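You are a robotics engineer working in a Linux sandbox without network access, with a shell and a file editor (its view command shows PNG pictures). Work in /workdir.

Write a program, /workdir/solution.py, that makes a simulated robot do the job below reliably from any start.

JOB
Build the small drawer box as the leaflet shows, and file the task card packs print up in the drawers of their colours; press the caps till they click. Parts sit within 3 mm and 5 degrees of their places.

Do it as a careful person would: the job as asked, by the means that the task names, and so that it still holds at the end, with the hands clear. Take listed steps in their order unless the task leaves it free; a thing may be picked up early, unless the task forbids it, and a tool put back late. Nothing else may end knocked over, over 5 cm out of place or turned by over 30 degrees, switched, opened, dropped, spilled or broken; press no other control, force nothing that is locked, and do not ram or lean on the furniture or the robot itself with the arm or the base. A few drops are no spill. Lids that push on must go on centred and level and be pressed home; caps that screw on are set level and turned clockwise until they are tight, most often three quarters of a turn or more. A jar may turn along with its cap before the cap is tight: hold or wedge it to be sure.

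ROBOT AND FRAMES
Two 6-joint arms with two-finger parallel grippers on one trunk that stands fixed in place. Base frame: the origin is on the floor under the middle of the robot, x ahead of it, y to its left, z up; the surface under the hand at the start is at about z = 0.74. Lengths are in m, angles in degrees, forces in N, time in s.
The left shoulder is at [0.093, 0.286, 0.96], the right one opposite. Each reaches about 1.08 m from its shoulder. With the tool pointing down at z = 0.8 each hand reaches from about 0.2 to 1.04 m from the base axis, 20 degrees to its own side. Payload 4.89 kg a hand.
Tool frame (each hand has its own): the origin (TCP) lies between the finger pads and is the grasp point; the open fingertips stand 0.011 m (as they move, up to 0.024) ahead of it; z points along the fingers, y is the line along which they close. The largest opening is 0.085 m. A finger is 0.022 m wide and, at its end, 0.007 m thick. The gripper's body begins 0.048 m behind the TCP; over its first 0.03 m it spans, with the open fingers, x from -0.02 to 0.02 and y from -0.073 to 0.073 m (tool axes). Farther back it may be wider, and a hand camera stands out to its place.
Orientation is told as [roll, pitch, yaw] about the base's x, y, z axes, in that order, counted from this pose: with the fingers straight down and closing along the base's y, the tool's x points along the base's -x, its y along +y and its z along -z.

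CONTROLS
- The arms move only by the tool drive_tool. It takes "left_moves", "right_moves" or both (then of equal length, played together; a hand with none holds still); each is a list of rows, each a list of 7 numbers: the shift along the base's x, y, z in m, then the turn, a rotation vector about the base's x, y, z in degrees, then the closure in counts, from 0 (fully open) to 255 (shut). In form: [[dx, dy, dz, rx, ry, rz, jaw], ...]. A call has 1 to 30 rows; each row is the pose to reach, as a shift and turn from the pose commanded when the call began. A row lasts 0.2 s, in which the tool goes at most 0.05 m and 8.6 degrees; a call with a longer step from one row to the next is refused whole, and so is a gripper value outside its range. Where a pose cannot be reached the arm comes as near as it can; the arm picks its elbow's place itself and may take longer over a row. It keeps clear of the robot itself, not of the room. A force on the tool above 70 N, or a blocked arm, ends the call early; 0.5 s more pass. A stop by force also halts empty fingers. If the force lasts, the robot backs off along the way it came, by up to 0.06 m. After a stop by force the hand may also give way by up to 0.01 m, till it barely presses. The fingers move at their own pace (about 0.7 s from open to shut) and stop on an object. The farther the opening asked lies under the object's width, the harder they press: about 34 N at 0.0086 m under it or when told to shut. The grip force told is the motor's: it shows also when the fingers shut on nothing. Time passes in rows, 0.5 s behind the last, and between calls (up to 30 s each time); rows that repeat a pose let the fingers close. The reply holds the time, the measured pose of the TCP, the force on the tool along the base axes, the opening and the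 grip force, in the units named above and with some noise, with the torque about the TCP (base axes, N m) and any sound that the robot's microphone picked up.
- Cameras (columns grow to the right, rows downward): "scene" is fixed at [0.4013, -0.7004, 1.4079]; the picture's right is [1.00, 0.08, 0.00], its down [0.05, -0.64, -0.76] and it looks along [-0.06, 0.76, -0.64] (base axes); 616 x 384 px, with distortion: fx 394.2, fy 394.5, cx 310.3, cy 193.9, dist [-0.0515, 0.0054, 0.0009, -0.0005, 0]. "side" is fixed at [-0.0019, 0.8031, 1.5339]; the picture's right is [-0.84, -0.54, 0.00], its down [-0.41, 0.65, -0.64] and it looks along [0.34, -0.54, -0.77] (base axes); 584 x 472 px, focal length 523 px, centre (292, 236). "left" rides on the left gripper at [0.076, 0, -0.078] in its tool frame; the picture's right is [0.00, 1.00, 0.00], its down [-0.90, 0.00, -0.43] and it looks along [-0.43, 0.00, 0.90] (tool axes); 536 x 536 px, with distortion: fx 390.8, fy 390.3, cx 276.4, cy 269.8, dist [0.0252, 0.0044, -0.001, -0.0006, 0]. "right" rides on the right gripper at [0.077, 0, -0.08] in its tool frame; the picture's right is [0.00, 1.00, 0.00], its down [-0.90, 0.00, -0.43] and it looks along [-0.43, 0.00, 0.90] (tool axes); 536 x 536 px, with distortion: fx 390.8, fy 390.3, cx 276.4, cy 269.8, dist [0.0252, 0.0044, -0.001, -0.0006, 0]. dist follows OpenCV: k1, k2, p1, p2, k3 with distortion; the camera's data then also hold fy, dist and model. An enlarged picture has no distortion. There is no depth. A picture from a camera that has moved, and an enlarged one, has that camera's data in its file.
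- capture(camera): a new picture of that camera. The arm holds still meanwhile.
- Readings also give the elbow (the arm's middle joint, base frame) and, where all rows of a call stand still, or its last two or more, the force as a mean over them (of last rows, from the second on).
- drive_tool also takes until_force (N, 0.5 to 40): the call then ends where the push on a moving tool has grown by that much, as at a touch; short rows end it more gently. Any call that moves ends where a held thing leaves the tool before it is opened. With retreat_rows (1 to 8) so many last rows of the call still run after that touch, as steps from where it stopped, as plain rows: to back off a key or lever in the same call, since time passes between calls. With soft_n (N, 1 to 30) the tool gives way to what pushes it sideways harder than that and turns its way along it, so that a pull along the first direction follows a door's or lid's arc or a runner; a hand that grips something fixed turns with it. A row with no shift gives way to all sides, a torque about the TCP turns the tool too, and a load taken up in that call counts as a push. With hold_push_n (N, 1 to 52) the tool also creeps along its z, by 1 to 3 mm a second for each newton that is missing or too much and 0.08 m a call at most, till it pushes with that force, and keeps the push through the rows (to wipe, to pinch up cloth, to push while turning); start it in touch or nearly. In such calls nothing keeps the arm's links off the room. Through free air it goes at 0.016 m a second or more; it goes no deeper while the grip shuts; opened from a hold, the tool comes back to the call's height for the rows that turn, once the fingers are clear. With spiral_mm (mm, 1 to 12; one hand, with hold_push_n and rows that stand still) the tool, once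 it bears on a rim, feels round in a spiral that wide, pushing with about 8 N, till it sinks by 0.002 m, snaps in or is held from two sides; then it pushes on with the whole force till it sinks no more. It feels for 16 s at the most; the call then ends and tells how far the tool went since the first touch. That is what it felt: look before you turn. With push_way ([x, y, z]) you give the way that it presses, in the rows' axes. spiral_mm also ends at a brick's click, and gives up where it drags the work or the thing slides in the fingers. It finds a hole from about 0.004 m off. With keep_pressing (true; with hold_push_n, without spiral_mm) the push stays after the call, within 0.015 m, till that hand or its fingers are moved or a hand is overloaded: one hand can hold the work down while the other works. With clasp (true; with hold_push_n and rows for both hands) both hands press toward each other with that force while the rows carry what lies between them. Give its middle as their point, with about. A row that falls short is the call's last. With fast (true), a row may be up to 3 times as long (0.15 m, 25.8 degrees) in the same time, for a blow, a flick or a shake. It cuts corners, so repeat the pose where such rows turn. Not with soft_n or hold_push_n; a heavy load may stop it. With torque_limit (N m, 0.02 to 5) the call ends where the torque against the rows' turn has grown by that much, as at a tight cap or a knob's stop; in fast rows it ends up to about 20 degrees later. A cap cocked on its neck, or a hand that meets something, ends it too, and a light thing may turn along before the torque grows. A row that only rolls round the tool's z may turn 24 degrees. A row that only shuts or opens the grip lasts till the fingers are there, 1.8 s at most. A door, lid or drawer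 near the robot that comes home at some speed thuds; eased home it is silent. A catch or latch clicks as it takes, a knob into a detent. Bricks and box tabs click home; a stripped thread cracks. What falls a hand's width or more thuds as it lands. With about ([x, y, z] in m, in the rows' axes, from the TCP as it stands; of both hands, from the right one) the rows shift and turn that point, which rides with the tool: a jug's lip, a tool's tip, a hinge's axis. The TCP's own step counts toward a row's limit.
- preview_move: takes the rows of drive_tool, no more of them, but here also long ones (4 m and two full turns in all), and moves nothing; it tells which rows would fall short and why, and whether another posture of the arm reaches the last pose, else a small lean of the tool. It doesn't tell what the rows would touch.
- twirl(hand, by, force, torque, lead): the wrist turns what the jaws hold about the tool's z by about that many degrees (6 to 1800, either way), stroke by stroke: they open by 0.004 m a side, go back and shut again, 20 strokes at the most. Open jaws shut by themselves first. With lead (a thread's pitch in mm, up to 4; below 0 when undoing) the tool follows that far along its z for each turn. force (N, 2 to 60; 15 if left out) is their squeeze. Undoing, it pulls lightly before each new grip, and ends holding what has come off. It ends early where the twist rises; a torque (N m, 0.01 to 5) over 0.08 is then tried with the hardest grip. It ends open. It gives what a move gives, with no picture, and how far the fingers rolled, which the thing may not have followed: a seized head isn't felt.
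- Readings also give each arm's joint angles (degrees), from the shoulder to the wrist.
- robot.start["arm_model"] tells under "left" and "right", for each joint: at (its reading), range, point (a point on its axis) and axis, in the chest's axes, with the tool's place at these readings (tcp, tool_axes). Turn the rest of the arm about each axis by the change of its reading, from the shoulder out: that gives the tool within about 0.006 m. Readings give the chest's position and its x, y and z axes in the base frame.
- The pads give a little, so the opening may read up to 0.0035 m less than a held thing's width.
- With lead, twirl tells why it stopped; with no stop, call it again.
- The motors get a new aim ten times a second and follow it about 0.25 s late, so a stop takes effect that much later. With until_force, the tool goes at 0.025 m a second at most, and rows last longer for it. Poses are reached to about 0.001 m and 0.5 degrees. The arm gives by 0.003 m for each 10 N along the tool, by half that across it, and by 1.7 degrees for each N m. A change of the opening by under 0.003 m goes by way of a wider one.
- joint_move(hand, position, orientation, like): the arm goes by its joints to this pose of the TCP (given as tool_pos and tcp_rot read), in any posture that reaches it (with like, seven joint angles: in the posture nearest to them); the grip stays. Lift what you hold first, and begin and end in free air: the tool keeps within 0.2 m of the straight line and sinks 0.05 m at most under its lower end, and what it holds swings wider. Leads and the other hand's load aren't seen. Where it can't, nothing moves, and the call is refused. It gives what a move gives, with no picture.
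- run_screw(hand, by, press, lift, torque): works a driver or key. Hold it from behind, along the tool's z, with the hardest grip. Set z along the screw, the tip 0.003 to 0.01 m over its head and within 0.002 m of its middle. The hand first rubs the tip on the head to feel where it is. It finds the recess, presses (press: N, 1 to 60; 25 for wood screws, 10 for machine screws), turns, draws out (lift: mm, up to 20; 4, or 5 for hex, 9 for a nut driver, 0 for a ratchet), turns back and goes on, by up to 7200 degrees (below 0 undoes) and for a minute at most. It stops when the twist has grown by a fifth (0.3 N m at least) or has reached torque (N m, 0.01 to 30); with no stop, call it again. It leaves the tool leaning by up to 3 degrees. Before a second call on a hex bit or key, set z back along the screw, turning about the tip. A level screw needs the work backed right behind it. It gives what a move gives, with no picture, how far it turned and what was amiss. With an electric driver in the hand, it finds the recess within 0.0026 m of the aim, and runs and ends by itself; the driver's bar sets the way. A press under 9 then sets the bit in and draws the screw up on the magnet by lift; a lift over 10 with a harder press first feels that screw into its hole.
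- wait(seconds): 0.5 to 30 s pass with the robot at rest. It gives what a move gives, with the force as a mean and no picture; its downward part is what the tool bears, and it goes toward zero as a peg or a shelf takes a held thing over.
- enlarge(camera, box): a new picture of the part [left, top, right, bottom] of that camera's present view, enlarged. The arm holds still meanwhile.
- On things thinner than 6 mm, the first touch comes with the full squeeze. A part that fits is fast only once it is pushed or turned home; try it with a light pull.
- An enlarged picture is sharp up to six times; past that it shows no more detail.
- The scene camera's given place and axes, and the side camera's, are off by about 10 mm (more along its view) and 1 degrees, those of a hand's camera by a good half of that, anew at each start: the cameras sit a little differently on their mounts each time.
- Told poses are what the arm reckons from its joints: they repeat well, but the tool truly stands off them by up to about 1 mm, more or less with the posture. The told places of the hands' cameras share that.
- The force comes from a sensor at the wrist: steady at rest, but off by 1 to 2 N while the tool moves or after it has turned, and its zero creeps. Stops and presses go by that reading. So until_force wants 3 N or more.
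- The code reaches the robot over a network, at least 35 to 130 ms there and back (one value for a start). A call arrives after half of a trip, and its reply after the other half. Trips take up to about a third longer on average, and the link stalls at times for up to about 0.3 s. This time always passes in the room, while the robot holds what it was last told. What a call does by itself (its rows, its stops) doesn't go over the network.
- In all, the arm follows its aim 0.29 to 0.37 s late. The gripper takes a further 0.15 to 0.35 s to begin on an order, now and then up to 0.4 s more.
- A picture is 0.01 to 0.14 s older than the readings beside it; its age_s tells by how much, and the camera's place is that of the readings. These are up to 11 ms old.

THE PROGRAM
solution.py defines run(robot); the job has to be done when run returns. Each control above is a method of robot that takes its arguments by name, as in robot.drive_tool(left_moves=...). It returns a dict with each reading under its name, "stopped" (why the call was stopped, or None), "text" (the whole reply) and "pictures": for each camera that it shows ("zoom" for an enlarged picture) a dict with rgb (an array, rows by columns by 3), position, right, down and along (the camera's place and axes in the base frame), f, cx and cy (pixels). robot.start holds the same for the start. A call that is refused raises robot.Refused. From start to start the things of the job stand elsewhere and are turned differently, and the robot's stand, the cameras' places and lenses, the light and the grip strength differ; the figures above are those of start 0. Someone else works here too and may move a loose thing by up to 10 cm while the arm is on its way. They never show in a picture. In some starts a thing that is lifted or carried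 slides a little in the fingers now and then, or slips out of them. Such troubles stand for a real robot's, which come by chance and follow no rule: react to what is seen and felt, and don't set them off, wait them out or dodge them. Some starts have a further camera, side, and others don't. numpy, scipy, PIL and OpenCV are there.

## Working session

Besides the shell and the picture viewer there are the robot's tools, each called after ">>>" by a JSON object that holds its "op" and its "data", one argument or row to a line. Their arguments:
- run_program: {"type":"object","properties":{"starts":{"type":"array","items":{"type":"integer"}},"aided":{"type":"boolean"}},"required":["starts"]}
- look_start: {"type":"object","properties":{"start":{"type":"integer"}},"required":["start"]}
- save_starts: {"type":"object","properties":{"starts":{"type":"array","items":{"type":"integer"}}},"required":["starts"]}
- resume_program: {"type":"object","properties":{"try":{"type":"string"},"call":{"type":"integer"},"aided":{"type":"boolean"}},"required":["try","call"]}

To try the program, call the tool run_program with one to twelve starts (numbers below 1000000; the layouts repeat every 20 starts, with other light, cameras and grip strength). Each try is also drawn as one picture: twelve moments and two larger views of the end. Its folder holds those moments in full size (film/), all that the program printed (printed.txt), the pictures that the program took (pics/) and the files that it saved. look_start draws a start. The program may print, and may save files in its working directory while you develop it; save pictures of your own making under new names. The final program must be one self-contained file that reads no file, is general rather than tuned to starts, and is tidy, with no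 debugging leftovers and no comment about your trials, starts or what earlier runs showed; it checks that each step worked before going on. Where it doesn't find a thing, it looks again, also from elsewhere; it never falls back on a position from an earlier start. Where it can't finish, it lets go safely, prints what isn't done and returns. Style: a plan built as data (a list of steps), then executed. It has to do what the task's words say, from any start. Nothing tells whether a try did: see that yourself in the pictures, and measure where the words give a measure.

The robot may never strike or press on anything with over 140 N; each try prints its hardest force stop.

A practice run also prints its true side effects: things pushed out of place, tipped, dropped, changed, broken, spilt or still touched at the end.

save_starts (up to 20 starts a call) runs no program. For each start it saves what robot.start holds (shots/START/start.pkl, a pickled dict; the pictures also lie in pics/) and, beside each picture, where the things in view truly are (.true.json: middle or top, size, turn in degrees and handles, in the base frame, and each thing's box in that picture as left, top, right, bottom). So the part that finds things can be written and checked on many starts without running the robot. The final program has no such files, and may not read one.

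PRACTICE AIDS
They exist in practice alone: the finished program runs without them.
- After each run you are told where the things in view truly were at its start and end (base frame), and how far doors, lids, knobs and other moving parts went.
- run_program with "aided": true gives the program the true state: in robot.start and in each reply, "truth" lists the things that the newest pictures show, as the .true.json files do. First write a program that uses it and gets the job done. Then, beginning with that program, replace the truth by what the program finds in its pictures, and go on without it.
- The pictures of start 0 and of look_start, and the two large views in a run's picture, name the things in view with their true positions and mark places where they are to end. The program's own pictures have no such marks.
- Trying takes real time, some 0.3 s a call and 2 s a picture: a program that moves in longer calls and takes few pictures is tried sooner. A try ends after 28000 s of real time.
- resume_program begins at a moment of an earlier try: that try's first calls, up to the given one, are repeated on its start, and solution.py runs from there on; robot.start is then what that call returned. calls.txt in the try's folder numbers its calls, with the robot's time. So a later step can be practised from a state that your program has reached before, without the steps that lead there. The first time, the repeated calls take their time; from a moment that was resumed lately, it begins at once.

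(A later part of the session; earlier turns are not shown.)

```bash
cd /workdir && cat src/b_vision.py src/c_parts.py
```

```text
# ---------------------------------------------------------------- shapes

def box(x, y, z):
    """A solid given by its span along each axis; a single number spans both ways from zero."""
    return np.array([sorted(span) if np.ndim(span) else (-span, span) for span in (x, y, z)], float).T


def corners(solid):
    return np.array(list(itertools.product(*solid.T)))


def edges(*solids):
    lines = {(tuple(a), tuple(b)) for solid in solids for a, b in itertools.combinations(corners(solid), 2)
             if np.count_nonzero(a != b) == 1}
    return sorted(lines)


def ring(x, y, z, radius, count=12):
    points = [(x + radius * np.cos(a), y + radius * np.sin(a), z) for a in np.linspace(0, 2 * np.pi, count + 1)]
    return list(zip(points, points[1:]))


class Shape:
    """Solids that take up room and hide what is behind them, and the edges to look for.

    Contours are lines that show only where they form the outline.
    """

    def __init__(self, solids, lines, spacing=3.0, contours=()):
        self.solids = np.array(solids).reshape(-1, 2, 3)
        points, tangents, sharp = [], [], []
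        for index, (a, b) in enumerate(np.array([*lines, *contours], float)):
            count = max(1, round(np.linalg.norm(b - a) / spacing))
            points += [a + (b - a) * (k + 0.5) / count for k in range(count)]
            tangents += [unit(b - a)] * count
            sharp += [index < len(lines)] * count
        self.points, self.tangents, self.sharp = np.array(points), np.array(tangents), np.array(sharp)

    def hides(self, pose, eye, points):
        eye, points = apply(inverse(pose), eye), apply(inverse(pose), points)
        rays = (points - eye)[:, None] + 1e-9
        low, high = (self.solids[:, 0] + 0.02 - eye) / rays, (self.solids[:, 1] - 0.02 - eye) / rays
        enter, leave = np.minimum(low, high).max(axis=2), np.maximum(low, high).min(axis=2)
        return ((enter < leave) & (enter < 1) & (leave > 0)).any(axis=1)


# ---------------------------------------------------------------- pictures

def sample(image, pixels):
    return cv2.remap(image, pixels.astype(np.float32), None, cv2.INTER_LINEAR, borderMode=cv2.BORDER_REPLICATE)


class View:
    """A picture of a hand's camera, free of distortion, with the tool's pose at that moment."""

    def __init__(self, hand, picture):
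        self.hand, self.tool, self.gap = hand, hand.pose.copy(), hand.gap
        self.focal = np.array([picture["f"], picture.get("fy", picture["f"])])
        self.centre = np.array([picture["cx"], picture["cy"]]) - 0.5
        self.rgb = np.asarray(picture["rgb"], np.float32)
        self.size = np.array(self.rgb.shape[1::-1])
        if picture.get("dist") is not None:
            lens = np.eye(3)
            lens[[0, 1], [0, 1]], lens[:2, 2] = self.focal, self.centre
            maps = cv2.initUndistortRectifyMap(lens, np.array(picture["dist"], float), None, lens,
                                               tuple(self.size.tolist()), cv2.CV_32FC1)
            self.rgb = cv2.remap(self.rgb, *maps, cv2.INTER_CUBIC, borderMode=cv2.BORDER_REPLICATE).clip(0, 255)
        self.tone = cv2.GaussianBlur(self.rgb, (0, 0), 0.7)

    @property
    def camera(self):
        return self.tool @ self.hand.mount

    @property
    def eye(self):
        return self.camera[:3, 3]

    @cached_property
    def shades(self):
        """Hue, strength of colour and lightness, measured against the table."""
        return cv2.split(cv2.cvtColor(np.float32(self.tone / self.hand.white), cv2.COLOR_RGB2HSV))

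    @cached_property
    def steepness(self):
        """A weight for each pixel that is high where it looks straight down past the fingers."""
        rays = self.rays(np.dstack(np.meshgrid(*map(np.arange, self.size))))
        return np.float32(np.clip(-rays[..., 2], 0, 1) ** 8 * self.open_area())

    def project(self, points):
        local = apply(inverse(self.camera), points)
        return local[..., :2] / np.maximum(local[..., 2:], 1) * self.focal + self.centre

    def rays(self, pixels):
        flat = (np.asarray(pixels, float) - self.centre) / self.focal
        return unit(np.concatenate([flat, np.ones_like(flat[..., :1])], axis=-1) @ self.camera[:3, :3].T)

    def at_height(self, pixels, z):
        rays = self.rays(pixels)
        return self.eye + rays * (z - self.eye[2]) / np.minimum(rays[..., 2:], -1e-3)

    def outline(self, *clouds):
        """A mask of what the hulls of these point clouds cover."""
        mask = np.zeros(self.rgb.shape[:2], np.uint8)
        for cloud in clouds:
            pixels = np.round(self.project(cloud).clip(-9000, 9000)).astype(np.int32)
            cv2.fillConvexPoly(mask, cv2.convexHull(pixels), 1)
        return mask

    def open_area(self):
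        """A mask of the picture without its border and the hand's own fingers."""
        y, z = self.gap / 2, fingertip(self.gap)
        pad = corners(box(12, (y - 0.8, y + 8.5), (z + 1, z - 39)))
        back = corners(box(9, (y, y + 16), (z - 8, z - 45)))
        link = np.vstack([corners(box(15, (y - 1, y + 20), (z - 35, -45))), corners(box(15, (y - 4, 80), (z - 44, -50)))])
        mask = 1 - self.outline(*(apply(self.tool, part * [1, side, 1]) for part in (pad, back, link) for side in (1, -1)))
        mask[:4], mask[-4:], mask[:, :4], mask[:, -4:] = 0, 0, 0, 0
        return mask

    def edge_table(self, pixels, normals, reach):
        """For half-pixel steps along each normal: where the nearest colour edge is, and how clear."""
        steps = np.arange(-2 * reach, 2 * reach + 1) / 2
        line = pixels[:, None] + steps[None, :, None] * normals[:, None]
        along = normals[:, None, ::-1] * [1, -1]
        colour = np.mean([sample(self.tone, line + k * along) for k in (-2, -1, 0, 1, 2)], axis=0)
        light = cv2.blur(colour.mean(axis=2), (11, 1))
        slope = np.linalg.norm(np.gradient(colour, axis=1), axis=2) * 2
        before, after = np.roll(slope, 1, axis=1), np.roll(slope, -1, axis=1)
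        clarity = slope / (slope + 4 + 0.06 * light)
        peak = (slope > before) & (slope >= after) & (slope > 2 + 0.015 * light)
        peak &= slope > 0.3 * cv2.dilate(slope, np.ones((1, 13), np.uint8))
        peak[:, [0, -1]] = False
        place = steps + 0.25 * (after - before) / np.maximum(2 * slope - before - after, 1e-6)
        index = np.arange(len(steps))
        left = np.maximum.accumulate(np.where(peak, index, -9999), axis=1)
        right = np.minimum.accumulate(np.where(peak, index, 9999)[:, ::-1], axis=1)[:, ::-1]
        nearest = np.where(index - left <= right - index, left, right).clip(0, len(steps) - 1)
        return np.take_along_axis(np.where(peak, place, 999), nearest, 1), np.take_along_axis(clarity, nearest, 1)


def nudge(change):
    return shift(*change[:3]) @ turn(*change[3:6])


def edge_samples(shape, pose, view, others, past_fingers):
    """The shape's edge points that this view shows, with their pixels and normals."""
    points = apply(pose, shape.points)
    pixels = view.project(points)
    along = view.project(apply(pose, shape.points + shape.tangents)) - pixels
    seen = ((pixels > 4) & (pixels < view.size - 5)).all(axis=1)
    seen &= np.abs(np.sum(unit(points - view.eye) * (shape.tangents @ pose[:3, :3].T), axis=1)) < 0.997
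    if not shape.sharp.all():
        hull = cv2.convexHull(np.float32(pixels))
        depths = np.array([cv2.pointPolygonTest(hull, pixel, True) for pixel in pixels.tolist()])
        seen &= shape.sharp | (depths < 0.005 * np.ptp(pixels, axis=0).min())
    if past_fingers:
        seen &= sample(view.open_area(), pixels[None])[0] > 0
    for other, place in [(shape, pose), *others]:
        seen &= ~other.hides(place, view.eye, points)
    return shape.points[seen], pixels[seen], unit(along[seen, ::-1] * [-1, 1])


@dataclass
class Fit:
    pose: np.ndarray
    support: float = 0.0
    count: int = 0
    matches: list = field(default_factory=list)

    @property
    def evidence(self):
        """The number of edge points that were found, less twice those that were not."""
        return self.count * (3 * self.support - 2)


def fit(shape, guess, views, spread, others=(), axes=np.eye(4), past_fingers=True):
    """Moves the shape from the guess till its edges lie on those of the pictures.

    spread tells how far off the guess may be along and about the given axes of the shape.
    """
    def placed(change):
        return guess @ axes @ nudge(change * spread) @ inverse(axes)

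    spread = np.maximum(np.array(spread, float), 1e-3)
    total, result = np.zeros(6), Fit(guess)
    for tries, reach, widths in ((400, 45, (4, 3, 2, 1.5, 1, 1)), (40, 10, (2, 1.5, 1, 1, 0.8)), (1, 5, (1, 0.8, 0.8, 0.8))):
        pose = placed(total)
        found = [(view, *edge_samples(shape, pose, view, others, past_fingers)) for view in views]
        found = [entry for entry in found if len(entry[1])]
        if sum(len(entry[1]) for entry in found) < 6:
            return result
        slopes = np.vstack([
            np.stack([np.sum((view.project(apply(placed(total + 0.01 * axis), points)) - pixels)
                             * normals, axis=1) * 100 for axis in np.eye(6)], axis=1)
            for view, points, pixels, normals in found])
        places, clarity = (np.vstack(part) for part in zip(*(view.edge_table(*rest, reach) for view, _, *rest in found)))
        # One pixel, or as many as 0.3 mm take up, or as many as several views may disagree by.
        grain = np.concatenate([view.focal[0] * np.maximum(0.3 / np.linalg.norm(apply(pose, points) - view.eye, axis=1),
                                                           0.002 * (len(views) > 1)) for view, points, _, _ in found]).clip(1)
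        rows = np.arange(len(slopes))

        def match(changes, width):
            offsets = changes @ slopes.T
            columns = np.round(2 * (offsets + reach)).astype(int).clip(0, 4 * reach)
            misses = (places[rows, columns] - offsets) / grain
            return misses, clarity[rows, columns] * np.exp(-0.5 * (misses / width) ** 2)

        def best(changes, width, count):
            scores = match(changes, width)[1].mean(axis=1) - 0.004 * np.sum((total + changes) ** 2, axis=1)
            return changes[np.argsort(-scores)[:count]]

        changes = np.random.default_rng(0).normal(size=(10 * tries - 9, 6)) * (0.8 if tries > 100 else 0.25)
        changes[0] = 0
        changes = np.vstack([changes[:1], best(changes, widths[0], tries // 5)])
        design = slopes / grain[:, None]
        products = (design[:, :, None] * design[:, None, :]).reshape(-1, 36)
        for width in widths:
            misses, weights = match(changes, width)
            normal = (weights @ products).reshape(-1, 6, 6) + np.eye(6)
            changes = changes + np.linalg.solve(normal, ((weights * misses) @ design - total - changes)[..., None])[..., 0]
        change = best(changes, widths[-1], 1)
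        misses = match(change, 1)[0][0]
        total = total + change[0]
        good, offsets = np.abs(misses) < 1.1, misses * grain + slopes @ change[0]
        ends = np.cumsum([len(entry[1]) for entry in found])[:-1]
        matches = [(view, points[ok], (pixels + normals * offset[:, None])[ok], normals[ok])
                   for (view, points, pixels, normals), ok, offset in zip(found, np.split(good, ends), np.split(offsets, ends))]
        result = Fit(placed(total), good.mean(), len(good), matches)
    return result


# ---------------------------------------------------------------- camera calibration

PAD = FULL_GAP / 2
PAD_LINES = [((-5, PAD, 11), (7, PAD, 11)), ((-10.9, PAD, 5), (-10.9, PAD, -12)), ((11, PAD + 1.6, 6), (11, PAD + 1.6, -23)),
             *[((10, PAD + 0.7, 9.1), (10, PAD + 1.8, 9.1))] * 5]
PAD_EDGES = Shape([], [np.multiply(line, [1, side, 1]) for line in PAD_LINES for side in (1, -1)], spacing=0.7)


def feature_pairs(views):
    """Pixels that show the same spot, for each two views."""
    sift = cv2.SIFT_create(contrastThreshold=0.015, enable_precise_upscale=True)
    features = []
    for view in views:
        grey = view.rgb.mean(axis=2)
        grey = (grey * 220 / np.percentile(grey, 97)).clip(0, 255).astype(np.uint8)
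        keys, codes = sift.detectAndCompute(grey, cv2.erode(view.open_area(), np.ones((9, 9), np.uint8)))
        if len(keys) > 8:
            features.append((view, np.array([key.pt for key in keys]), codes))
    pairs = []
    for (a, spots_a, codes_a), (b, spots_b, codes_b) in itertools.combinations(features, 2):
        alike = [first for first, second in cv2.BFMatcher().knnMatch(codes_a, codes_b, k=2)
                 if first.distance < 0.72 * second.distance]
        if len(alike) > 5 and np.linalg.norm(a.eye - b.eye) > 40:
            pairs.append((a, b, spots_a[[m.queryIdx for m in alike]], spots_b[[m.trainIdx for m in alike]]))
    return pairs


def ray_misses(a, b, pixels_a, pixels_b):
    """By how many pixels the rays of two views pass each other."""
    way, rays_b = unit(b.eye - a.eye), b.rays(pixels_b)
    plane_a, plane_b = np.cross(way, a.rays(pixels_a)), np.cross(way, rays_b)
    return a.focal[0] * np.sum(plane_a * rays_b, axis=1) / np.sqrt(np.sum(plane_a ** 2 + plane_b ** 2, axis=1))


def crossings(a, b, pixels_a, pixels_b):
    rays_a, rays_b = a.rays(pixels_a), b.rays(pixels_b)
    across = np.cross(rays_b, np.cross(rays_a, rays_b))
    return a.eye + rays_a * ((across @ (b.eye - a.eye)) / (np.sum(rays_a * across, axis=1) + 1e-12))[:, None]


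def calibrate(hand, views):
    """Finds how the camera sits on the hand, from the open fingers and from spots seen twice.

    Gives those spots' places.
    """
    still = View(hand, {"f": views[0].focal[0], "fy": views[0].focal[1], "cx": views[0].centre[0] + 0.5,
                        "cy": views[0].centre[1] + 0.5, "rgb": np.mean([view.rgb for view in views], axis=0)})
    still.tool = np.eye(4)
    pads = fit(PAD_EDGES, np.eye(4), [still], (5, 5, 5, 0.3, 0.3, 0.6), past_fingers=False)
    if pads.support < 0.6:
        raise Setback(f"the {hand.name} camera does not show its fingers")
    _, points, pixels, normals = pads.matches[0]
    first = hand.mount = inverse(pads.pose) @ hand.mount
    pairs = feature_pairs(views)

    def misses(change):
        hand.mount = first @ nudge(change)
        at_pads = np.sum((still.project(points) - pixels) * normals, axis=1)
        return np.concatenate([0.7 * at_pads, *(ray_misses(*pair) for pair in pairs)])

    change = np.zeros(6)
    for limit, scale in ((15, 1.5), (2, 0.4), (1, 0.3)):
        keep = [np.abs(ray_misses(*pair)) < limit for pair in pairs]
        pairs = [(a, b, at_a[ok], at_b[ok]) for (a, b, at_a, at_b), ok in zip(pairs, keep) if ok.sum() > 3]
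        change = least_squares(misses, change, loss="cauchy", f_scale=scale, xtol=1e-4).x
        misses(change)
    return np.vstack([crossings(*pair) for pair in pairs])


# ---------------------------------------------------------------- parts
# Each part has its origin under its middle; x runs across the box and y to its back.

TABLE, BOARD = 740.0, 6.0
COLOURS = ("green", "yellow", "pink", "blue")
SIDES = (1, -1)


def patch(x, y, z, step=6.0):
    """Points that fill a level rectangle."""
    low, high = box(x, y, 0)
    spans = [np.linspace(a, b, int(np.ceil((b - a) / step)) + 1) for a, b in zip(low[:2], high[:2])]
    return np.array(list(itertools.product(*spans, [z])))


def loop(points, z):
    return [((*a, z), (*b, z)) for a, b in zip(points, points[1:] + points[:1])]


def border(x, y, z):
    return edges(box(x, y, (z, z)))


def short_edges(*solids):
    return [(a, b) for a, b in edges(*solids) if np.linalg.norm(np.subtract(a, b)) < 4]


def dots(lines, spacing=10.0):
    return Shape([], lines, spacing).points


def mirrored(items, axis=0):
    return [*items, *(np.multiply(item, 1 - 2 * np.eye(3)[axis]) for item in items)]


@dataclass(eq=False)
class Kind:
    """A kind of part.

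    pattern lists (tint, whether it is there, points); twins are the turns that the pattern can't tell apart,
    and the part itself is the same again after a yaw by period. blocks lists (tint, solid) as seen from any side.
    """
    name: str
    shape: Shape
    pattern: list
    twins: tuple = ()
    period: int = 360
    blocks: list = field(default_factory=list)
    grips: list = field(default_factory=list)

    def __post_init__(self):
        self.bounds = np.array([self.shape.solids[:, 0].min(axis=0), self.shape.solids[:, 1].max(axis=0)])
        self.middle = self.bounds.mean(axis=0)
        self.radius = np.linalg.norm(self.bounds[1] - self.middle)

    def tipped(self, tip):
        """The pose of the part at rest on the origin after it has rolled this far about its y."""
        points = apply(turn(y=tip), corners(self.bounds))
        return shift(-points[:, 0].mean(), 0, -points[:, 2].min()) @ turn(y=tip)


FLOOR, POST_TOP, PIN_TOP = 12.0, 141.5, 156.0
PINS = [(58.75 * x, 42.5 * y) for y in SIDES for x in SIDES]
FRONT_POST = [(53.5, -46), (64, -46), (64, -34), (61, -34), (61, -39), (56.5, -39), (56.5, -34), (53.5, -34)]
BACK_POST = [(53.5, 34), (56.5, 34), (56.5, 39), (61, 39), (61, 34), (64, 34), (64, 54), (53.5, 54),
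             (53.5, 49.75), (58.5, 49.75), (58.5, 45.25), (53.5, 45.25)]
POSTS = mirrored([box((53.5, 64), span, (FLOOR, POST_TOP)) for span in ((-46, -34), (34, 54))])
BASE = box(70, 60, (0, FLOOR))
FRAME = Kind("frame", Shape(
    [BASE, *POSTS, *(box((x - 2.5, x + 2.5), (y - 2.5, y + 2.5), (POST_TOP, PIN_TOP)) for x, y in PINS)],
    [*edges(BASE), *border(45, (-58.1, -48.9), FLOOR + 0.2), *(line for line in edges(*POSTS) if line[0][2] != line[1][2]),
     *mirrored(loop(FRONT_POST, POST_TOP) + loop(BACK_POST, POST_TOP)) * 3,
     *(line for x, y in PINS for line in ring(x, y, PIN_TOP, 1.6))]),
    [("navy", True, patch(64, (-42, 54), 10, 12)), ("white", True, patch(40, (-54, -53), 10)),
     ("navy", False, dots(border(77, 67, 7), 15))], (turn(z=180),))

RUNNERS = [box((-10.25, -5.25), 43, (z - 3, z)) for z in (33, 66, 99)]
SIDE_SOLIDS = [box(1.75, 38.3, (0, 129)), box((-5.25, -1.75), 33.25, (0, 129)), *RUNNERS]
SIDE = Kind("side panel", Shape(SIDE_SOLIDS, edges(*SIDE_SOLIDS) + short_edges(*SIDE_SOLIDS[:2]) * 6),
            [*(("navy", True, patch((-2, -2), 31, z)) for z in (125, 112)),
             ("navy", False, np.vstack([patch((-2, -2), (44, 50), 125), patch((-2, -2), (-44, -50), 125)])),
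             ("navy", False, np.vstack([patch((x, x), 30, 133) for x in (-11, 7)]))], (turn(z=180),))

BACK_SOLID = box(57.75, 1.75, (0, 129))
BACK = Kind("back panel", Shape([BACK_SOLID], edges(BACK_SOLID) + short_edges(BACK_SOLID) * 12),
            [*(("navy", True, patch(53, 0, z)) for z in (125, 112)),
             ("navy", False, np.vstack(mirrored([patch((63, 69), 0, 125)]))),
             ("navy", False, np.vstack([patch(50, (y, y), 133) for y in (-8, 8)]))], period=180)

RIM = 28.0
WALLS = [*mirrored([box((50, 52.5), 43.75, (0, RIM))]), box(52.5, (41.25, 43.75), (0, RIM)), box(52.5, (-43.75, -40.75), (0, RIM))]
KNOB_LINES = [*mirrored([((7, -58, 14), (7, -52.5, 14)), ((3.8, -51, 14), (3.8, -44.5, 14))]),
              *(apply(shift(0, y, 14) @ turn(x=90), line) for y, radius in ((-61.25, 5.6), (-51.75, 6.8))
                for line in ring(0, 0, 0, radius)[:6])]
DRAWER = Kind("drawer", Shape(
    [*WALLS, box(52.5, 43.75, (0, 4)), box(1.25, 43.75, (0, 17)), box(4.5, (-61.25, -51.75), (9.5, 18.5))],
    [*edges(box(52.5, 43.75, (0, RIM))), *border(49.75, (-40.75, 41.25), RIM), *mirrored([((1.25, -40, 17), (1.25, 40, 17))]),
     *KNOB_LINES * 2]),
    [("strong", True, dots(border(46, 37, 22) + border(20, 15, 22))), ("strong", False, dots(border(60, 51, 16)))], (turn(z=180),))

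PACK = Kind("pack", Shape([box(20, 35, (0, 18))], edges(box(20, 35, (0, 18)), *mirrored([box(20, (7, 7), (0, 18))], 1)), 2),
            [("strong", True, patch(16, 4, 18)), *(("pale", True, part) for part in mirrored([patch(16, (12, 31), 18)], 1)),
             ("strong", False, dots(border(27, 14, 18), 6))])

LID = box(70, 56, (0, 5))
PLATE = Kind("top plate", Shape(
    [LID, box(30, 6, (19, 26)), *mirrored([box((22, 30), 5.5, (5, 19))])],
    [*edges(LID), *border(30, 6, 26), *(line for x, y in PINS for line in ring(x, y, 5, 3.9))]),
    [("navy", True, np.vstack(mirrored([patch(64, (18, 50), 4, 12)], 1))), ("metal", True, patch(25, 2, 26)),
     ("navy", False, dots(border(76, 62, 4), 15))], period=180)

CAP_RINGS = [ring(0, 0, z, radius, 32) for z, radius in ((0, 8), (12, 8), (15, 5))]
CAP = Kind("cap", Shape(
    [box(5.6, 5.6, (0, 12)), box(7.4, 3, (0, 12)), box(3, 7.4, (0, 12)), box(3.5, 3.5, (0, 15))],
    ring(0, 0, 0, 3.3, 16) + ring(0, 0, 15, 5, 16), 1.5,
    [*CAP_RINGS[0], *CAP_RINGS[1], *((a, b) for low, high in zip(CAP_RINGS, CAP_RINGS[1:]) for (a, _), (b, _) in zip(low, high))]),
    [("black", True, patch(4, 4, 9, 4)), ("black", False, dots(ring(0, 0, 9, 14, 16)))],
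    (turn(), turn(y=180), *(turn(z=yaw) @ turn(y=90) for yaw in range(0, 360, 30))), 30)

SIDE.blocks = [("navy", box((-5.25, 1.75), 38, (0, 129)))]
BACK.blocks = [("navy", BACK_SOLID)]
DRAWER.blocks = [("strong", box(52.5, 43.75, (0, RIM)))]
PACK.blocks = [("faint", PACK.bounds), ("strong", box(20, 7, (0, 18)))]
PLATE.blocks = [("navy", LID)]
CAP.blocks = [("black", box(7, 7, (0, 15)))]

LEAFLET = Kind("leaflet", Shape([box(213, (0, 345), (-260, 0))], []), [])
LEAFLET_PLAN_VIEW = patch((61, 141), (22, 82), 0)


@dataclass(eq=False)
class Grip:
    """The tool's pose on a part, the part's width there and the opening to come with."""
    pose: np.ndarray
    width: float
    opening: int
    cost: float = 0.0


def grips(spots, yaws, width, opening, leans=(0, -12, 12, -25, 25), cost=0.0):
    """Grips whose fingertips end at these spots; those that lean by 45 degrees or more serve to turn a part over."""
    return [Grip(tool_pose(x, y, z, yaw, lean) @ shift(z=-fingertip(width) - abs(lean) % 45 / 12),
                 width, opening, cost + abs(lean) / 6)
            for x, y, z in spots for yaw in yaws for lean in leans]


ACROSS, ALONG = (90, -90), (0, 180)
FRAME.grips = grips([(59 * side, y, 111) for side in SIDES for y in (-40, 44)], ACROSS, 10.4, 34, (0,))
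SIDE.grips = grips([(-1.75, 0, 106)], ACROSS, 7, 26, (0, -15, 15))
BACK.grips = grips([(0, 0, 104)], ALONG, 3.5, 24, (0, -15, 15))
FRONT_GRIPS = grips([(x, -42.25, 8) for x in (-23, 23)], ALONG, 3, 22)
DRAWER.grips = (grips([(0, -2, 7)], ACROSS, 2.5, 22, (0, -12, 12, -22, 22)) + FRONT_GRIPS
                + grips([(x, 42.4, 8) for x in (-23, 23)], ALONG, 2.5, 22, cost=3))
FOOT_GRIPS = [grip for y, cost in ((-22, 0), (-13, 5)) for opening in (56, 48)
              for grip in grips([(0, y, 10)], ACROSS, 40, opening, cost=cost + (56 - opening) / 2)]
PACK.grips = (grips([(0, 0, 10)], ACROSS, 40, 56) + grips([(0, y, 10) for y in (-22, -11, 0, 11, 22)], ACROSS, 40, 48, cost=4)
              + grips([(0, 0, 10)], ALONG, 70, 84, cost=6) + grips([(0, 0, 9)], ALONG, 70, 84, (-45, 45, -135, 135), cost=6))
PLATE.grips = grips([(0, 0, 11)], ALONG, 12, 36)
CAP.grips = (grips([(0, 0, 4)], range(0, 360, 30), 16, 32, (0, -15, 15, -28, 28))
             + grips([(-1.2, 0, 4.5), (2, 0, 6)], ALONG, 16, 32, (-45, 45, -135, 135), cost=6))
PUSH = tool_pose(0, -43.75, 14.5, -90, 27) @ shift(-11, 0, -fingertip(36))
```

```bash
cd /workdir && cat src/d_find.py
```

```text
# ---------------------------------------------------------------- finding parts

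CHART_CORNER, CHART_SIZE, CELL = np.array([120.0, -760.0]), (420, 760), 2.0
HUES = {"green": (120, 40, 0.27), "yellow": (47, 14, 0.53), "pink": (341, 25, 0.28), "blue": (210, 13, 0.36)}


def table_colour(views):
    """The colour that the grey table has in these views."""
    pixels = np.vstack([view.tone[view.open_area() > 0][::7] for view in views])
    light = pixels.max(axis=1)
    pixels = pixels[(light > np.percentile(light, 35)) & (light < 250)]
    casts, cast = np.log(pixels[:, ::2] + 1) - np.log(pixels[:, 1:2] + 1), np.zeros(2)
    for radius in (0.2, 0.12, 0.08, 0.05, 0.05):
        near = np.linalg.norm(casts - cast, axis=1) < radius
        cast = np.median(casts[near], axis=0)
    return np.median(pixels[near], axis=0)


def tinted(view, tint, colour=None):
    """A mask of the pixels that have this tint."""
    hue, strength, light = view.shades
    navy = (np.abs(hue - 230) < 14) & (strength > 0.24) & (light < 0.95)
    if tint == "navy":
        return navy
    if tint == "white":
        return (strength < 0.2) & (light > 0.6)
    if tint == "metal":
        return (strength < 0.22) & (light > 0.25)
    if tint == "wood":
        return (np.abs(hue - 38) < 9) & (strength > 0.2) & (strength < 0.5) & (light > 0.3)
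    if tint == "black":
        span = int(36 * view.focal[0] / (view.eye[2] - TABLE))
        ground = cv2.morphologyEx(light, cv2.MORPH_CLOSE, np.ones((span, span), np.uint8))
        return (light < np.minimum(0.62, 0.66 * ground)) & (light * strength < 0.11) & ~navy
    middle, width, least = HUES[colour]
    if tint == "strong":
        return (np.abs(wrap(hue - middle)) < width) & (strength > least) & (light > 0.06) & ~(navy & (hue > 219))
    faint = (np.abs(wrap(hue - middle)) < width + 15) & (strength > 0.04)
    if tint == "faint":
        return faint & (strength > 0.08) & (light > 0.15) & ~navy & ((np.abs(hue - 31) > 11) | (strength > 0.53))
    return faint & (strength < least) & (light > 0.45)


def chart(views, tint, colour, z):
    """A map of the level z: the share of the views that show this tint there."""
    cells = np.float32([[0, 0], [40, 0], [0, 40], [40, 40]])
    total = np.zeros((*CHART_SIZE[::-1], 2), np.float32)
    for view in views:
        near = cells + np.float32((view.at_height(view.size / 2, z)[:2] - CHART_CORNER) / CELL)
        pixels = view.project(np.c_[CHART_CORNER + near * CELL, np.full(4, z)])
        layers = np.dstack([view.steepness * tinted(view, tint, colour), view.steepness])
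        total += cv2.warpPerspective(layers, cv2.getPerspectiveTransform(np.float32(pixels), near), CHART_SIZE)
    return cv2.GaussianBlur(total[..., 0] / (total[..., 1] + 0.01), (0, 0), 0.6)


def search(kind, colour, views, floor=TABLE + 3):
    """Where this kind's pattern shows on the table: (likeness, pose), the best first."""
    charts = {key: chart(views, key[0], colour, floor + key[1]) for key in {(tint, points[0, 2]) for tint, _, points in kind.pattern}}

    def likeness(places):
        shares = {True: [], False: []}
        for tint, there, points in kind.pattern:
            spots = (points[:, 0] + 1j * points[:, 1]) * np.exp(1j * np.radians(places[:, 2:]))
            cells = (np.dstack([spots.real, spots.imag]) + places[:, None, :2] - CHART_CORNER) / CELL
            shares[there].append(sample(charts[tint, points[0, 2]], cells).mean(axis=1))
        return (np.min(shares[True], axis=0) + np.mean(shares[True], axis=0)) / 2 - np.mean(shares[False], axis=0)

    chance = np.random.default_rng(0)
    tint, _, points = kind.pattern[0]
    seeds = np.argwhere(charts[tint, points[0, 2]] > 0.4)[:, ::-1] * CELL + CHART_CORNER
    if not len(seeds):
        return []
    places = np.c_[chance.choice(seeds, 30000), chance.uniform(-180, 180, 30000)]
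    places = places[np.argsort(-likeness(places))]
    found, apart = [], max(14, 0.4 * min(kind.bounds[1, :2] - kind.bounds[0, :2]))
    while len(places) and len(found) < (30 if kind is CAP else 12):
        place = places[0]
        for size in (4, 3, 2, 1, 0.5):
            tries = np.vstack([place, place + size * chance.normal(size=(200, 3))])
            scores = likeness(tries)
            place = tries[scores.argmax()]
        places = places[1:][np.linalg.norm(places[1:, :2] - place[:2], axis=1) > apart]
        found.append((scores.max(), level(*place[:2], floor, place[2])))
    found.sort(key=lambda entry: -entry[0])
    return [entry for k, entry in enumerate(found) if all(distance(entry[1], pose) > apart for _, pose in found[:k])]


def bedded(pose):
    """The pose laid flat on the table or a board, if it nearly is."""
    floor = TABLE + BOARD * (pose[2, 3] > TABLE + BOARD / 2)
    return level(*pose[:2, 3], floor, yaw_of(pose)) if abs(pose[2, 3] - floor) < 2.2 and tilt_of(pose) < 1.6 else pose


def clearest(kind, pose, views, count=4):
    """The views that show this place best."""
    points = apply(pose, corners(kind.bounds))
    shares = [np.mean(cv2.remap(view.steepness, np.float32(view.project(points)[None]), None, cv2.INTER_NEAREST) ** 0.15)
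              for view in views]
    return [views[k] for k in np.argsort(shares)[::-1][:count] if shares[k] > 0.3]


def title_ink(pose, views):
    """How much ink a pack in this pose shows where its title would be; a middling amount if no view faces that."""
    points = apply(pose, patch(15, (20, 30), 18, 0.5))
    lights = [sample(view.tone, view.project(points)[None]).sum(axis=2) for view in views
              if unit(view.eye - points[0]) @ pose[:3, 2] > 0.25]
    return np.median([light.std() / light.mean() for light in lights] or [0.07])


def settle(kind, guess, views, others):
    """The best fit of a part that lies about there."""
    views = clearest(kind, guess, views)
    spin = {SIDE: (1.5, 1.5, 3), BACK: (1.5, 1.5, 3), FRAME: (1, 1, 3), CAP: (1 + 8 * abs(guess[2, 0]), 1, 0)}
    return fit(kind.shape, guess, views, (3, 3, 3, *spin.get(kind, (3, 3, 3))), others, axes=shift(*kind.middle))


def identify(kind, guess, views, others):
    """The best fit of a part that lies about there, whichever way round."""
    found, middle = settle(kind, guess, views, others), level(*apply(guess, kind.middle), yaw_of(guess))
    rivals = [settle(kind, middle @ twin @ shift(*-kind.middle), views, others) for twin in kind.twins]
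    found = max([found, *rivals], key=lambda other: other.support + 0.03 * (other is found))
    views = clearest(kind, guess, views)
    if kind is PACK:
        found.pose = max(lookalikes(kind, found.pose), key=lambda pose: title_ink(pose, views) - angle(pose, guess) / 1e5)
    return found


def facets(solid, spacing):
    """Middles of small patches all over a solid's faces, and their areas as vectors."""
    counts = np.ceil((solid[1] - solid[0]) / spacing).astype(int)
    sizes = (solid[1] - solid[0]) / counts
    spans = [low + size * (np.arange(count) + 0.5) for low, size, count in zip(solid[0], sizes, counts)]
    return np.array([(point, np.eye(3)[axis] * sizes.prod() / sizes[axis]) for axis in range(3)
                     for point in itertools.product(*spans[:axis], solid[:, axis], *spans[axis + 1:])]).swapaxes(0, 1)


def locate(kind, colour, views, alike, last):
    """Poses near the last known one in which a fallen part would cover its colours in all views, the best first.

    alike are point clouds of known things that account for these colours too.
    """
    def stains(view, tint):
        mask = np.where(tinted(view, tint, colour), 1 - 0.9 * view.outline(*alike), -0.7) * view.open_area()
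        return cv2.GaussianBlur(np.float32(mask), (0, 0), 0.4 * spacing * view.focal[0] / (view.eye[2] - TABLE))

    def likeness(middles, spins):
        total, axes = 0, np.float32(spins.as_matrix()).swapaxes(1, 2)
        for (points, areas), images in blocks:
            points, areas = (points - centre) @ axes + middles[:, None], areas @ axes
            for view, image in zip(views, images):
                rays = middles - view.eye
                sizes = np.abs(areas @ rays[..., None])[..., 0] / np.linalg.norm(rays, axis=1)[:, None] ** 3
                total += np.sum(sizes * np.where(points[..., 2] > TABLE - 3, sample(image, view.project(points)), -1), axis=1)
        return total

    chance, centre, spacing = np.random.default_rng(0), kind.blocks[0][1].mean(axis=0), 3 + kind.radius / 6
    blocks = [(facets(solid, spacing), [stains(view, tint) for view in views]) for tint, solid in kind.blocks]
    seeds = chance.uniform([-170, -170, 0], [170, 170, 175], (300, 300, 3)) + [*last[:2, 3], TABLE]
    shares = sum(sample(image, view.project(seeds)) for view, image in zip(views, blocks[-1][1]))
    seeds = seeds.reshape(-1, 3)[np.argsort(-shares.ravel())[:int(5 * kind.radius)]]
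    middles, spins = chance.choice(seeds, 4000), Rotation.from_quat(chance.normal(size=(4000, 4)))
    best = np.argsort(-likeness(middles, spins))[:24]
    for size in np.geomspace(0.3, 0.02, 18):
        changes, parents = size * chance.normal(size=(24 * 24, 6)), np.repeat(best, 24)
        changes[::24] = 0
        middles, spins = middles[parents] + changes[:, :3] * kind.radius / 2, Rotation.from_rotvec(changes[:, 3:]) * spins[parents]
        scores = likeness(middles, spins)
        best = scores.reshape(24, 24).argmax(axis=1) + 24 * np.arange(24)
    poses = []
    for index in best[np.argsort(-scores[best])]:
        pose = shift(*middles[index]) @ turn(*spins[index].as_rotvec(degrees=True)) @ shift(*-centre)
        if all(np.linalg.norm(apply(pose, centre) - apply(other, centre)) > 8
               or kind is not CAP and min(angle(pose, like) for like in lookalikes(kind, other)) > 8 for other in poses):
            poses.append(pose)
    return poses[:3]


def lookalikes(kind, pose):
    """The poses in which the part would fill about the same room as in this one."""
    low, high = kind.blocks[0][1]
    centre, size = shift(*(low + high) / 2), high - low
    if kind is CAP:
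        return [shift(*(pose @ centre)[:3, 3]) @ twin @ inverse(centre) for twin in kind.twins]
    flips = [turn(*spin) for spin in Rotation.create_group("O").as_rotvec(degrees=True)]
    return [pose @ centre @ flip @ inverse(centre) for flip in flips if np.abs(np.abs(apply(flip, size)) - size).max() < 20]


def sweep(kind, guess, views, others):
    """The best fit of a part that may have been pushed by a few cm."""
    best, steps = Fit(guess), range(-24, 25, 12)
    for x, y, yaw in sorted(itertools.product(steps, steps, (-8, 0, 8)), key=lambda way: np.linalg.norm(way)):
        best = max(best, settle(kind, guess @ level(x, y, 0, yaw), clearest(kind, guess, views, 1), others),
                   key=lambda found: found.support)
        if best.support > 0.7:
            break
    return settle(kind, best.pose, views, others)


def agreement(thing, pose, views, others):
    """The share of the thing's visible pattern that has the right tint."""
    hits = []
    for view, (tint, there, points) in itertools.product(views, thing.kind.pattern):
        if there:
            points = apply(pose, points)
            pixels = np.round(view.project(points)).astype(int).clip(0, view.size - 1)
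            seen = view.open_area()[pixels[:, 1], pixels[:, 0]] > 0
            for shape, place in others:
                seen &= ~shape.hides(place, view.eye, points)
            hits += list(tinted(view, tint, thing.colour)[pixels[seen, 1], pixels[seen, 0]])
    return np.mean(hits) if len(hits) > 5 else 1.0


def convincing(thing, found, views, others):
    if found.support > 0.8 and found.evidence > 40:
        return True
    return found.support > 0.66 and (bool(thing.carrier) or agreement(thing, found.pose, views, others) > 0.5)
```

```bash
cd /workdir && cat src/e_bench.py
```

```text
# ---------------------------------------------------------------- the bench

# Where each camera stands to see the whole table: x, y to its own side, z, yaw and lean.
SURVEY = ((370, 410, 1210, 0, 25), (620, 420, 1220, 0, 25), (500, 300, 1180, -60, 10), (640, 190, 1230, 0, 28),
          (400, 160, 1200, 0, 25), (360, 170, 1200, 0, -8), (400, 50, 1200, 0, -5))
HOVER, SAFE = 65.0, 1040.0


@dataclass(eq=False)
class Thing:
    """A part or a fixture; its offset counts from what carries it, else from the base.

    bound holds the carrier and the seat that it was last brought to.
    """
    kind: Kind
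    colour: str = None
    offset: np.ndarray = None
    carrier: object = None
    lost: bool = True
    bound: tuple = None

    @property
    def name(self):
        return f"{self.colour} {self.kind.name}" if self.colour else self.kind.name

    @property
    def pose(self):
        return self.carrier.pose @ self.offset if self.carrier else self.offset

    def put(self, pose, carrier=None):
        self.offset, self.carrier, self.lost = inverse(carrier.pose) @ pose if carrier else pose, carrier, False

    def rides_on(self, other):
        return self is other or self.carrier is other or isinstance(self.carrier, Thing) and self.carrier.rides_on(other)

    def hull(self, margin=0.0):
        return apply(self.pose, corners(self.kind.bounds + [[-margin], [margin]]))

    def distances(self, points):
        """How far each point is from this thing; below zero inside it."""
        solids = self.kind.bounds[None] if self.kind in (DRAWER, CAP) else self.kind.shape.solids
        beyond = np.abs(apply(inverse(self.pose), points)[:, None] - solids.mean(axis=1)) - (solids[:, 1] - solids[:, 0]) / 2
        return (np.linalg.norm(beyond.clip(0), axis=2) + beyond.max(axis=2).clip(None, 0)).min(axis=1)


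def lies_at(thing, pose, slack=2.6, swing=4.5):
    error = inverse(pose) @ thing.pose
    twist = 0 if thing.kind is CAP else wrap(yaw_of(error), thing.kind.period)
    return (np.linalg.norm(apply(error, thing.kind.middle) - thing.kind.middle) < slack
            and np.hypot(tilt_of(error), twist) < swing)


def fixture(name, solid, pose):
    return Thing(Kind(name, Shape([solid], []), []), offset=pose, lost=False)


def find_leaflet(spots, views):
    """The leaflet on its stand: the widest steep plane that these spots lie in."""
    spots = spots[(np.abs(spots[:, 2] - TABLE - 180) < 145) & (np.abs(spots[:, 1] - 80) < 450)]
    sparse = spots[np.unique(np.round(spots / 20), axis=0, return_index=True)[1]]
    best = []
    for a, b, c in np.random.default_rng(0).choice(sparse, (3000, 3)) if len(sparse) else []:
        normal = unit(np.cross(b - a, c - a))
        near = sparse[np.abs((sparse - a) @ normal) < 4]
        if 0.3 < abs(normal[2]) < 0.7 and len(near) > len(best):
            best = near
    if len(best) < 10:
        raise Setback("the leaflet is not to be seen")
    normal = np.linalg.svd(best - best.mean(axis=0), full_matrices=False)[2][2]
    normal *= np.sign(normal[2])
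    across = unit(np.cross([0, 0, 1], normal))
    pose = shift(*best.mean(axis=0))
    pose[:3, :3] = np.c_[across, np.cross(normal, across), normal]
    pose = pose @ shift(y=(TABLE - pose[2, 3]) / pose[2, 1])
    # The navy plan view in the bottom row tells where the sheet lies within its plane.
    offsets = np.arange(-180, 181, 4)
    points = np.array([apply(pose @ shift(x), LEAFLET_PLAN_VIEW) for x in offsets])
    navy = sum(sample(np.float32(tinted(view, "navy") * view.open_area()), view.project(points)) for view in views)
    return Thing(LEAFLET, offset=pose @ shift(offsets[navy.mean(axis=1).argmax()]), lost=False)


def find_boards(views, middle):
    """The wooden boards that lie on the table round this point."""
    wood = np.uint8(chart(views, "wood", None, TABLE + BOARD) > 0.5)
    wood = cv2.morphologyEx(wood, cv2.MORPH_OPEN, np.ones((5, 5), np.uint8))
    count, labels = cv2.connectedComponents(cv2.dilate(wood, np.ones((5, 5), np.uint8)))
    boards = []
    for label in range(1, count):
        cells = np.argwhere((labels == label) & (wood > 0))[:, ::-1] * CELL + CHART_CORNER
        centre, size, yaw = cv2.minAreaRect(np.float32(cells))
        if len(cells) > 1500 and max(size) < 500 and np.linalg.norm(centre - middle) < 500:
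            boards.append(fixture("board", box(size[0] / 2 + 1, size[1] / 2 + 1, (0, BOARD)), level(*centre, TABLE, yaw)))
    return boards


class Bench:
    """The two hands, and what is known of the things on the table."""

    def __init__(self, robot):
        self.hands = [Hand(robot, "left"), Hand(robot, "right")]
        self.frame, self.plate, self.back = Thing(FRAME), Thing(PLATE), Thing(BACK)
        self.sides, self.caps = [Thing(SIDE) for _ in SIDES], [Thing(CAP) for _ in PINS]
        self.drawers = {colour: Thing(DRAWER, colour) for colour in COLOURS}
        self.packs = {colour: [Thing(PACK, colour) for _ in SIDES] for colour in COLOURS}
        self.parts = [self.plate, self.frame, self.back, *self.sides, *self.drawers.values(),
                      *itertools.chain(*self.packs.values()), *self.caps]
        self.boards, self.racks, self.leaflet, self.site, self.area = [], [], None, None, None
        self.tried = Counter()

    # -- room

    def around(self, *ignored):
        """Everything whose place is known, without these and what they carry."""
        return [thing for thing in (*self.parts, *self.boards, *self.racks, self.leaflet)
                if thing and thing.offset is not None and not any(thing.rides_on(other) for other in ignored if other)]

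    def riders(self, carrier):
        return [thing for thing in self.parts if thing.carrier is carrier]

    def known(self):
        return [thing for thing in self.around(*self.boards, *self.racks) if not thing.lost]

    def screens(self, thing):
        """What may hide this thing from a camera."""
        return [(other.kind.shape, other.pose) for other in self.known() if other is not thing]

    def gaps(self, points, *ignored):
        """How near these points come to each thing, where that is under 50 mm."""
        gaps = [50.0]
        for thing in self.around(*ignored):
            hull = thing.hull(50)
            near = points[((points > hull.min(axis=0)) & (points < hull.max(axis=0))).all(axis=1)]
            if len(near):
                gaps.append(thing.distances(near).min())
        return np.array(gaps)

    def path(self, hand, start, goal):
        """Poses that go up, over everything in the way and down to the goal; a load stays as low as it can."""
        def clearance(a, b):
            poses = between(raised(a, -a[2, 3]), raised(b, -b[2, 3]), 25, 9)
            points = np.vstack([part for pose in poses for part in (hand.body(pose, gap)[::2], apply(pose, load))])
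            lowest = max(floor, TABLE + 25 - points[:, 2].min())
            return next((z for z in np.arange(lowest, 1200, 15) if self.gaps(points + [0, 0, z], hand).min() > margin), 1200)

        ends = start[2, 3], goal[2, 3]
        gap, margin, floor = (hand.gap, 14, min(ends)) if hand.load else (FULL_GAP, 30, max(ends))
        load = apply(hand.load.offset, skin(hand.load.kind.bounds, 12)) if hand.load else np.zeros((1, 3))
        way = [start, *hand.swing(start, raised(goal, ends[0] - ends[1]))]
        heights = np.array([ends[0], *map(clearance, way, way[1:]), ends[1]])
        heights = np.minimum(np.maximum.accumulate(heights), np.maximum.accumulate(heights[::-1])[::-1])
        poses = [start]
        for pose, z in zip([*way[1:], goal], heights[1:]):
            if abs(z - poses[-1][2, 3]) > 0.1:
                corner = raised(poses[-1], z - poses[-1][2, 3])
                poses += [poses[-1], *between(poses[-1], corner, 45, 8), corner]
            poses.append(raised(pose, z - pose[2, 3]))
        return [*poses[1:], goal]

    def route(self, hand, goal):
        """Takes the hand to the goal, if need be by way of open air on its own side; gives whether it can."""
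        poses = self.path(hand, hand.pose, goal)
        if not hand.follows(poses):
            via = tool_pose(450, 220 * hand.side, SAFE)
            poses = self.path(hand, hand.pose, via) + self.path(hand, via, goal)
            if not hand.follows(poses):
                return False
        hand.drive(poses)
        return True

    def make_way(self, hand):
        for other in sorted(self.hands, key=lambda other: other.pose[2, 3]):
            if other is not hand and distance(other.pose, other.rest) > 30:
                self.route(other, other.rest)

    def travel(self, hand, goal):
        self.make_way(hand)
        if not self.route(hand, goal):
            raise Setback(f"the {hand.name} hand finds no way")

    # -- looking

    def peer(self, hand, pose):
        """Takes the open hand to a place to look from, if it can go there."""
        if self.gaps(hand.body(pose, FULL_GAP)).min() < 35:
            return False
        self.make_way(hand)
        hand.set_gap(FULL_GAP)
        return self.route(hand, pose)

    def look_at(self, thing, count=2, margin=15.0, hand=None):
        """Pictures of the thing and this much round it, from directions that differ."""
        middle, screens = apply(thing.pose, thing.kind.middle), self.screens(thing)
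        marks = apply(thing.pose, skin(thing.kind.bounds, 30))
        options = []
        for arm, yaw, lean, far in itertools.product([hand] if hand else self.hands, range(0, 360, 30), (0, 12, 26, 40), (0, 70)):
            pose = tool_pose(*middle, yaw, lean) @ shift(*-arm.mount[:3, 3])
            back = (pose @ arm.mount)[:3, :3] @ [0, 0.12, -1]
            pose = shift(*back * (max(1.7 * (thing.kind.radius + margin) + 70, (SAFE - pose[2, 3]) / back[2]) + far)) @ pose
            if arm.reaches(pose) and abs(arm.wrist(pose)) < 125:
                eye = (pose @ arm.mount)[:3, 3]
                hidden = np.mean(np.any([shape.hides(place, eye, marks) for shape, place in screens] or [[0]], axis=0))
                cost = 10 * hidden + far / 90 + np.linalg.norm(middle[:2] - arm.base) / 150
                options.append((cost, arm, pose, unit(eye - middle)))
        views, ways = [], []
        while options and len(views) < count:
            options.sort(key=lambda o: o[0] + angle(o[1].pose, o[2]) / 90 + sum(
                12 * max(0, 0.6 - np.linalg.norm(o[3] - way)) + 3 * (o[1] is not view.hand) for way, view in zip(ways, views)))
            _, arm, pose, way = options.pop(0)
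            if self.peer(arm, pose):
                views.append(arm.look(thing.hull(margin)))
                ways.append(way)
        return views

    def confirm(self, thing, views, method=settle, *limits):
        """Whether the views show the thing about where it is thought to be; if so, its place is put right."""
        found = method(thing.kind, thing.pose, views, self.screens(thing), *limits)
        good = convincing(thing, found, views, self.screens(thing))
        if good:
            thing.put(found.pose, thing.carrier)
        return good

    def spot(self, things, views):
        """Looks for lost things of one sort in these views, and once more at each doubtful place."""
        def taken(pose):
            points = apply(pose, [kind.middle, [0, 0, 5]])
            return any(other.distances(points).min() < 3 or np.linalg.norm(points[0] - apply(other.pose, other.kind.middle)) < 14
                       for other in self.known())

        def remoteness(pose):
            return min([distance(pose, other.pose) for other in self.parts if not other.lost], default=0) / 1500

        kind, colour = things[0].kind, things[0].colour
        candidates = [(likeness - remoteness(pose), pose) for likeness, pose in search(kind, colour, views)]
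        candidates = sorted((entry for entry in candidates if entry[0] > 0.3 and not taken(entry[1])), key=lambda entry: -entry[0])
        fits = [(likeness, identify(kind, pose, views, self.screens(None))) for likeness, pose in candidates[:2 * len(things) + 1]]
        for likeness, found in sorted(fits, key=lambda entry: -entry[0] - entry[1].support):
            thing = next((thing for thing in things if thing.lost), None)
            if thing and likeness + found.support > 0.9 and not taken(found.pose):
                candidate = Thing(kind, colour, found.pose)
                if likeness < (0.72 if kind is CAP else 0.55) or found.support < 0.7 or tilt_of(found.pose) > 45:
                    nearer = self.look_at(candidate)
                    found = identify(kind, found.pose, nearer, self.screens(None))
                    if not convincing(candidate, found, nearer, self.screens(None)):
                        continue
                thing.put(found.pose)
        return not any(thing.lost for thing in things)

    def overview(self, hand):
        """Pictures of this hand's half of the table, each time from slightly other places."""
        aside = 25 * wrap(self.tried[hand], 3)
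        self.tried[hand] += 1
        poses = [tool_pose(x + aside, y * hand.side + 40 + aside, z, yaw * hand.side, lean) for x, y, z, yaw, lean in SURVEY]
        return [hand.look() for pose in poses if self.peer(hand, pose @ shift(*-CAMERA_MOUNT[:3, 3]))]

    def find_again(self, thing):
        """Finds a thing that is not where it was: in its seat, round that place or anywhere on the table."""
        place = Thing(thing.kind, offset=level(*thing.pose[:2, 3], TABLE))
        if thing.bound:
            seated = Thing(thing.kind, thing.colour, thing.bound[1], thing.bound[0])
            if distance(seated.pose, raised(place.pose, seated.pose[2, 3] - TABLE)) < 60:
                found = identify(thing.kind, seated.pose, self.look_at(seated), self.screens(thing))
                if found.support > 0.8:
                    thing.put(found.pose, seated.carrier)
                    return
        thing.put(thing.pose)
        thing.lost = True
        views = self.look_at(place, 3, max(30, 170 - thing.kind.radius))
        if self.confirm(thing, views, sweep, 96) if self.riders(thing) else self.spot([thing], views):
            return
        if not self.spot([thing], [view for hand in self.hands for view in self.overview(hand)]):
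            raise Setback(f"the {thing.name} is not to be seen")

    # -- handling

    def choose(self, thing, goals, holds):
        """The hand, grip and goal that leave the most room at both ends."""
        def crowding(hand, tool, opening):
            points = hand.body(tool, opening)
            gaps = self.gaps(points, thing)
            return np.inf if min(gaps.min(), points[:, 2].min() - TABLE + 1) < 0.5 else np.sum((12 - gaps).clip(0) ** 2) / 10

        def suits(hand, tool):
            return tilt_of(tool @ DOWN) < 52 and hand.reaches(tool) and hand.reaches(raised(tool, HOVER))

        options = []
        for grip, hand in itertools.product(holds, self.hands):
            tool = thing.pose @ grip.pose
            cost = grip.cost + 2 * self.tried[thing, grip] ** 2 + crowding(hand, tool, grip.opening) if suits(hand, tool) else np.inf
            for goal in goals if cost < np.inf else []:
                end = goal @ grip.pose
                if suits(hand, end):
                    effort = (abs(hand.wrist(tool)) + 2 * abs(hand.wrist(end))) / 120 + np.linalg.norm(tool[:2, 3] - hand.base) / 100
                    options.append([cost + effort, False, hand, grip, goal])
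        while options:
            options.sort(key=lambda option: option[0])
            cost, complete, hand, grip, goal = options.pop(0)
            tool, end = thing.pose @ grip.pose, goal @ grip.pose
            if not complete:
                options.append([cost + crowding(hand, end, min(grip.width + 8, FULL_GAP)), True, hand, grip, goal])
            elif cost < np.inf:
                self.make_way(hand)
                if hand.follows(hand.swing(hand.pose, tool)[::-3][::-1] + hand.swing(tool, end)[::-3][::-1]):
                    return hand, grip, goal
        return None

    def approach(self, thing, hand, grip):
        """Brings the open fingers round the thing; gives whether it is still there between them."""
        hand.set_gap(FULL_GAP)
        self.travel(hand, raised(thing.pose @ grip.pose, HOVER))
        thought = thing.pose
        if not self.confirm(thing, [hand.look(thing.hull(12))], identify):
            return False
        if not lies_at(thing, thought, 15, 15):
            raise Setback(f"the {thing.name} lies otherwise than it seemed")
        if thing.kind in (DRAWER, PACK, PLATE):
            thing.put(bedded(thing.pose), thing.carrier)
        tool = thing.pose @ grip.pose
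        hand.grip(grip.opening)
        hand.move(raised(tool, thing.hull()[:, 2].max() + 35 - tool[2, 3]), rest=0)
        hand.move(tool, step=10, until_force=8)
        if distance(hand.pose, tool) < 2.5 and self.stays(thing, hand.look()):
            return True
        hand.rise(HOVER)
        return False

    def stays(self, thing, view, slack=3.5):
        found = fit(thing.kind.shape, thing.pose, [view], (2, 2, 1, 1, 1, 2), self.screens(thing))
        return found.evidence > -20 and distance(found.pose, thing.pose) < slack

    def take(self, thing, goals, holds):
        """Grips the thing so that it can go to one of the goals; gives the hand and that goal, if there are such."""
        choice = self.choose(thing, goals, holds)
        if not choice:
            return None
        hand, grip, goal = choice
        self.tried[thing, grip] += 1
        if not self.approach(thing, hand, grip):
            self.lose(thing, "is not where it was seen")
        hand.grip(0)
        if abs(hand.gap - grip.width + 1) > 3.5:
            hand.grip(grip.opening)
            hand.rise(HOVER)
            self.lose(thing, "is not between the fingers")
        seen = apply(inverse(hand.pose), (thing.pose @ grip.pose)[:3, 3])
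        thing.put(hand.pose @ shift(seen[0]) @ inverse(grip.pose), hand)
        hand.load, hand.source = thing, hand.pose
        return hand, goal

    def lose(self, thing, why):
        thing.lost = True
        raise Setback(f"the {thing.name} {why}")

    def check_load(self, hand, view):
        """Measures how the held thing sits in the fingers, also where it has slid between them."""
        def measure(slide):
            return fit(thing.kind.shape, thing.pose @ pads @ slide @ inverse(pads), [view], (2, 0.4, 2, 0.7, 3, 0.7),
                       self.screens(thing), axes=pads @ inverse(slide))

        thing = hand.load
        pads = inverse(thing.offset) @ shift(z=15)
        found = measure(np.eye(4))
        if found.support < 0.85:
            slides = [shift(x, 0, z) @ turn(y=tip) for x in range(-30, 31, 6) for z in (0, 7) for tip in (-10, 0, 10)]
            found = max([found, *map(measure, slides)], key=lambda other: other.evidence + 10 * (other is found))
        if found.support < 0.6:
            raise Setback(f"the {thing.name} does not sit in the fingers as it should")
        thing.put(found.pose, hand)

    def release(self, hand, carrier=None, wider=14.0):
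        thing, hand.load = hand.load, None
        thing.put(thing.pose, carrier)
        hand.grip(min(hand.gap + wider, FULL_GAP))
```

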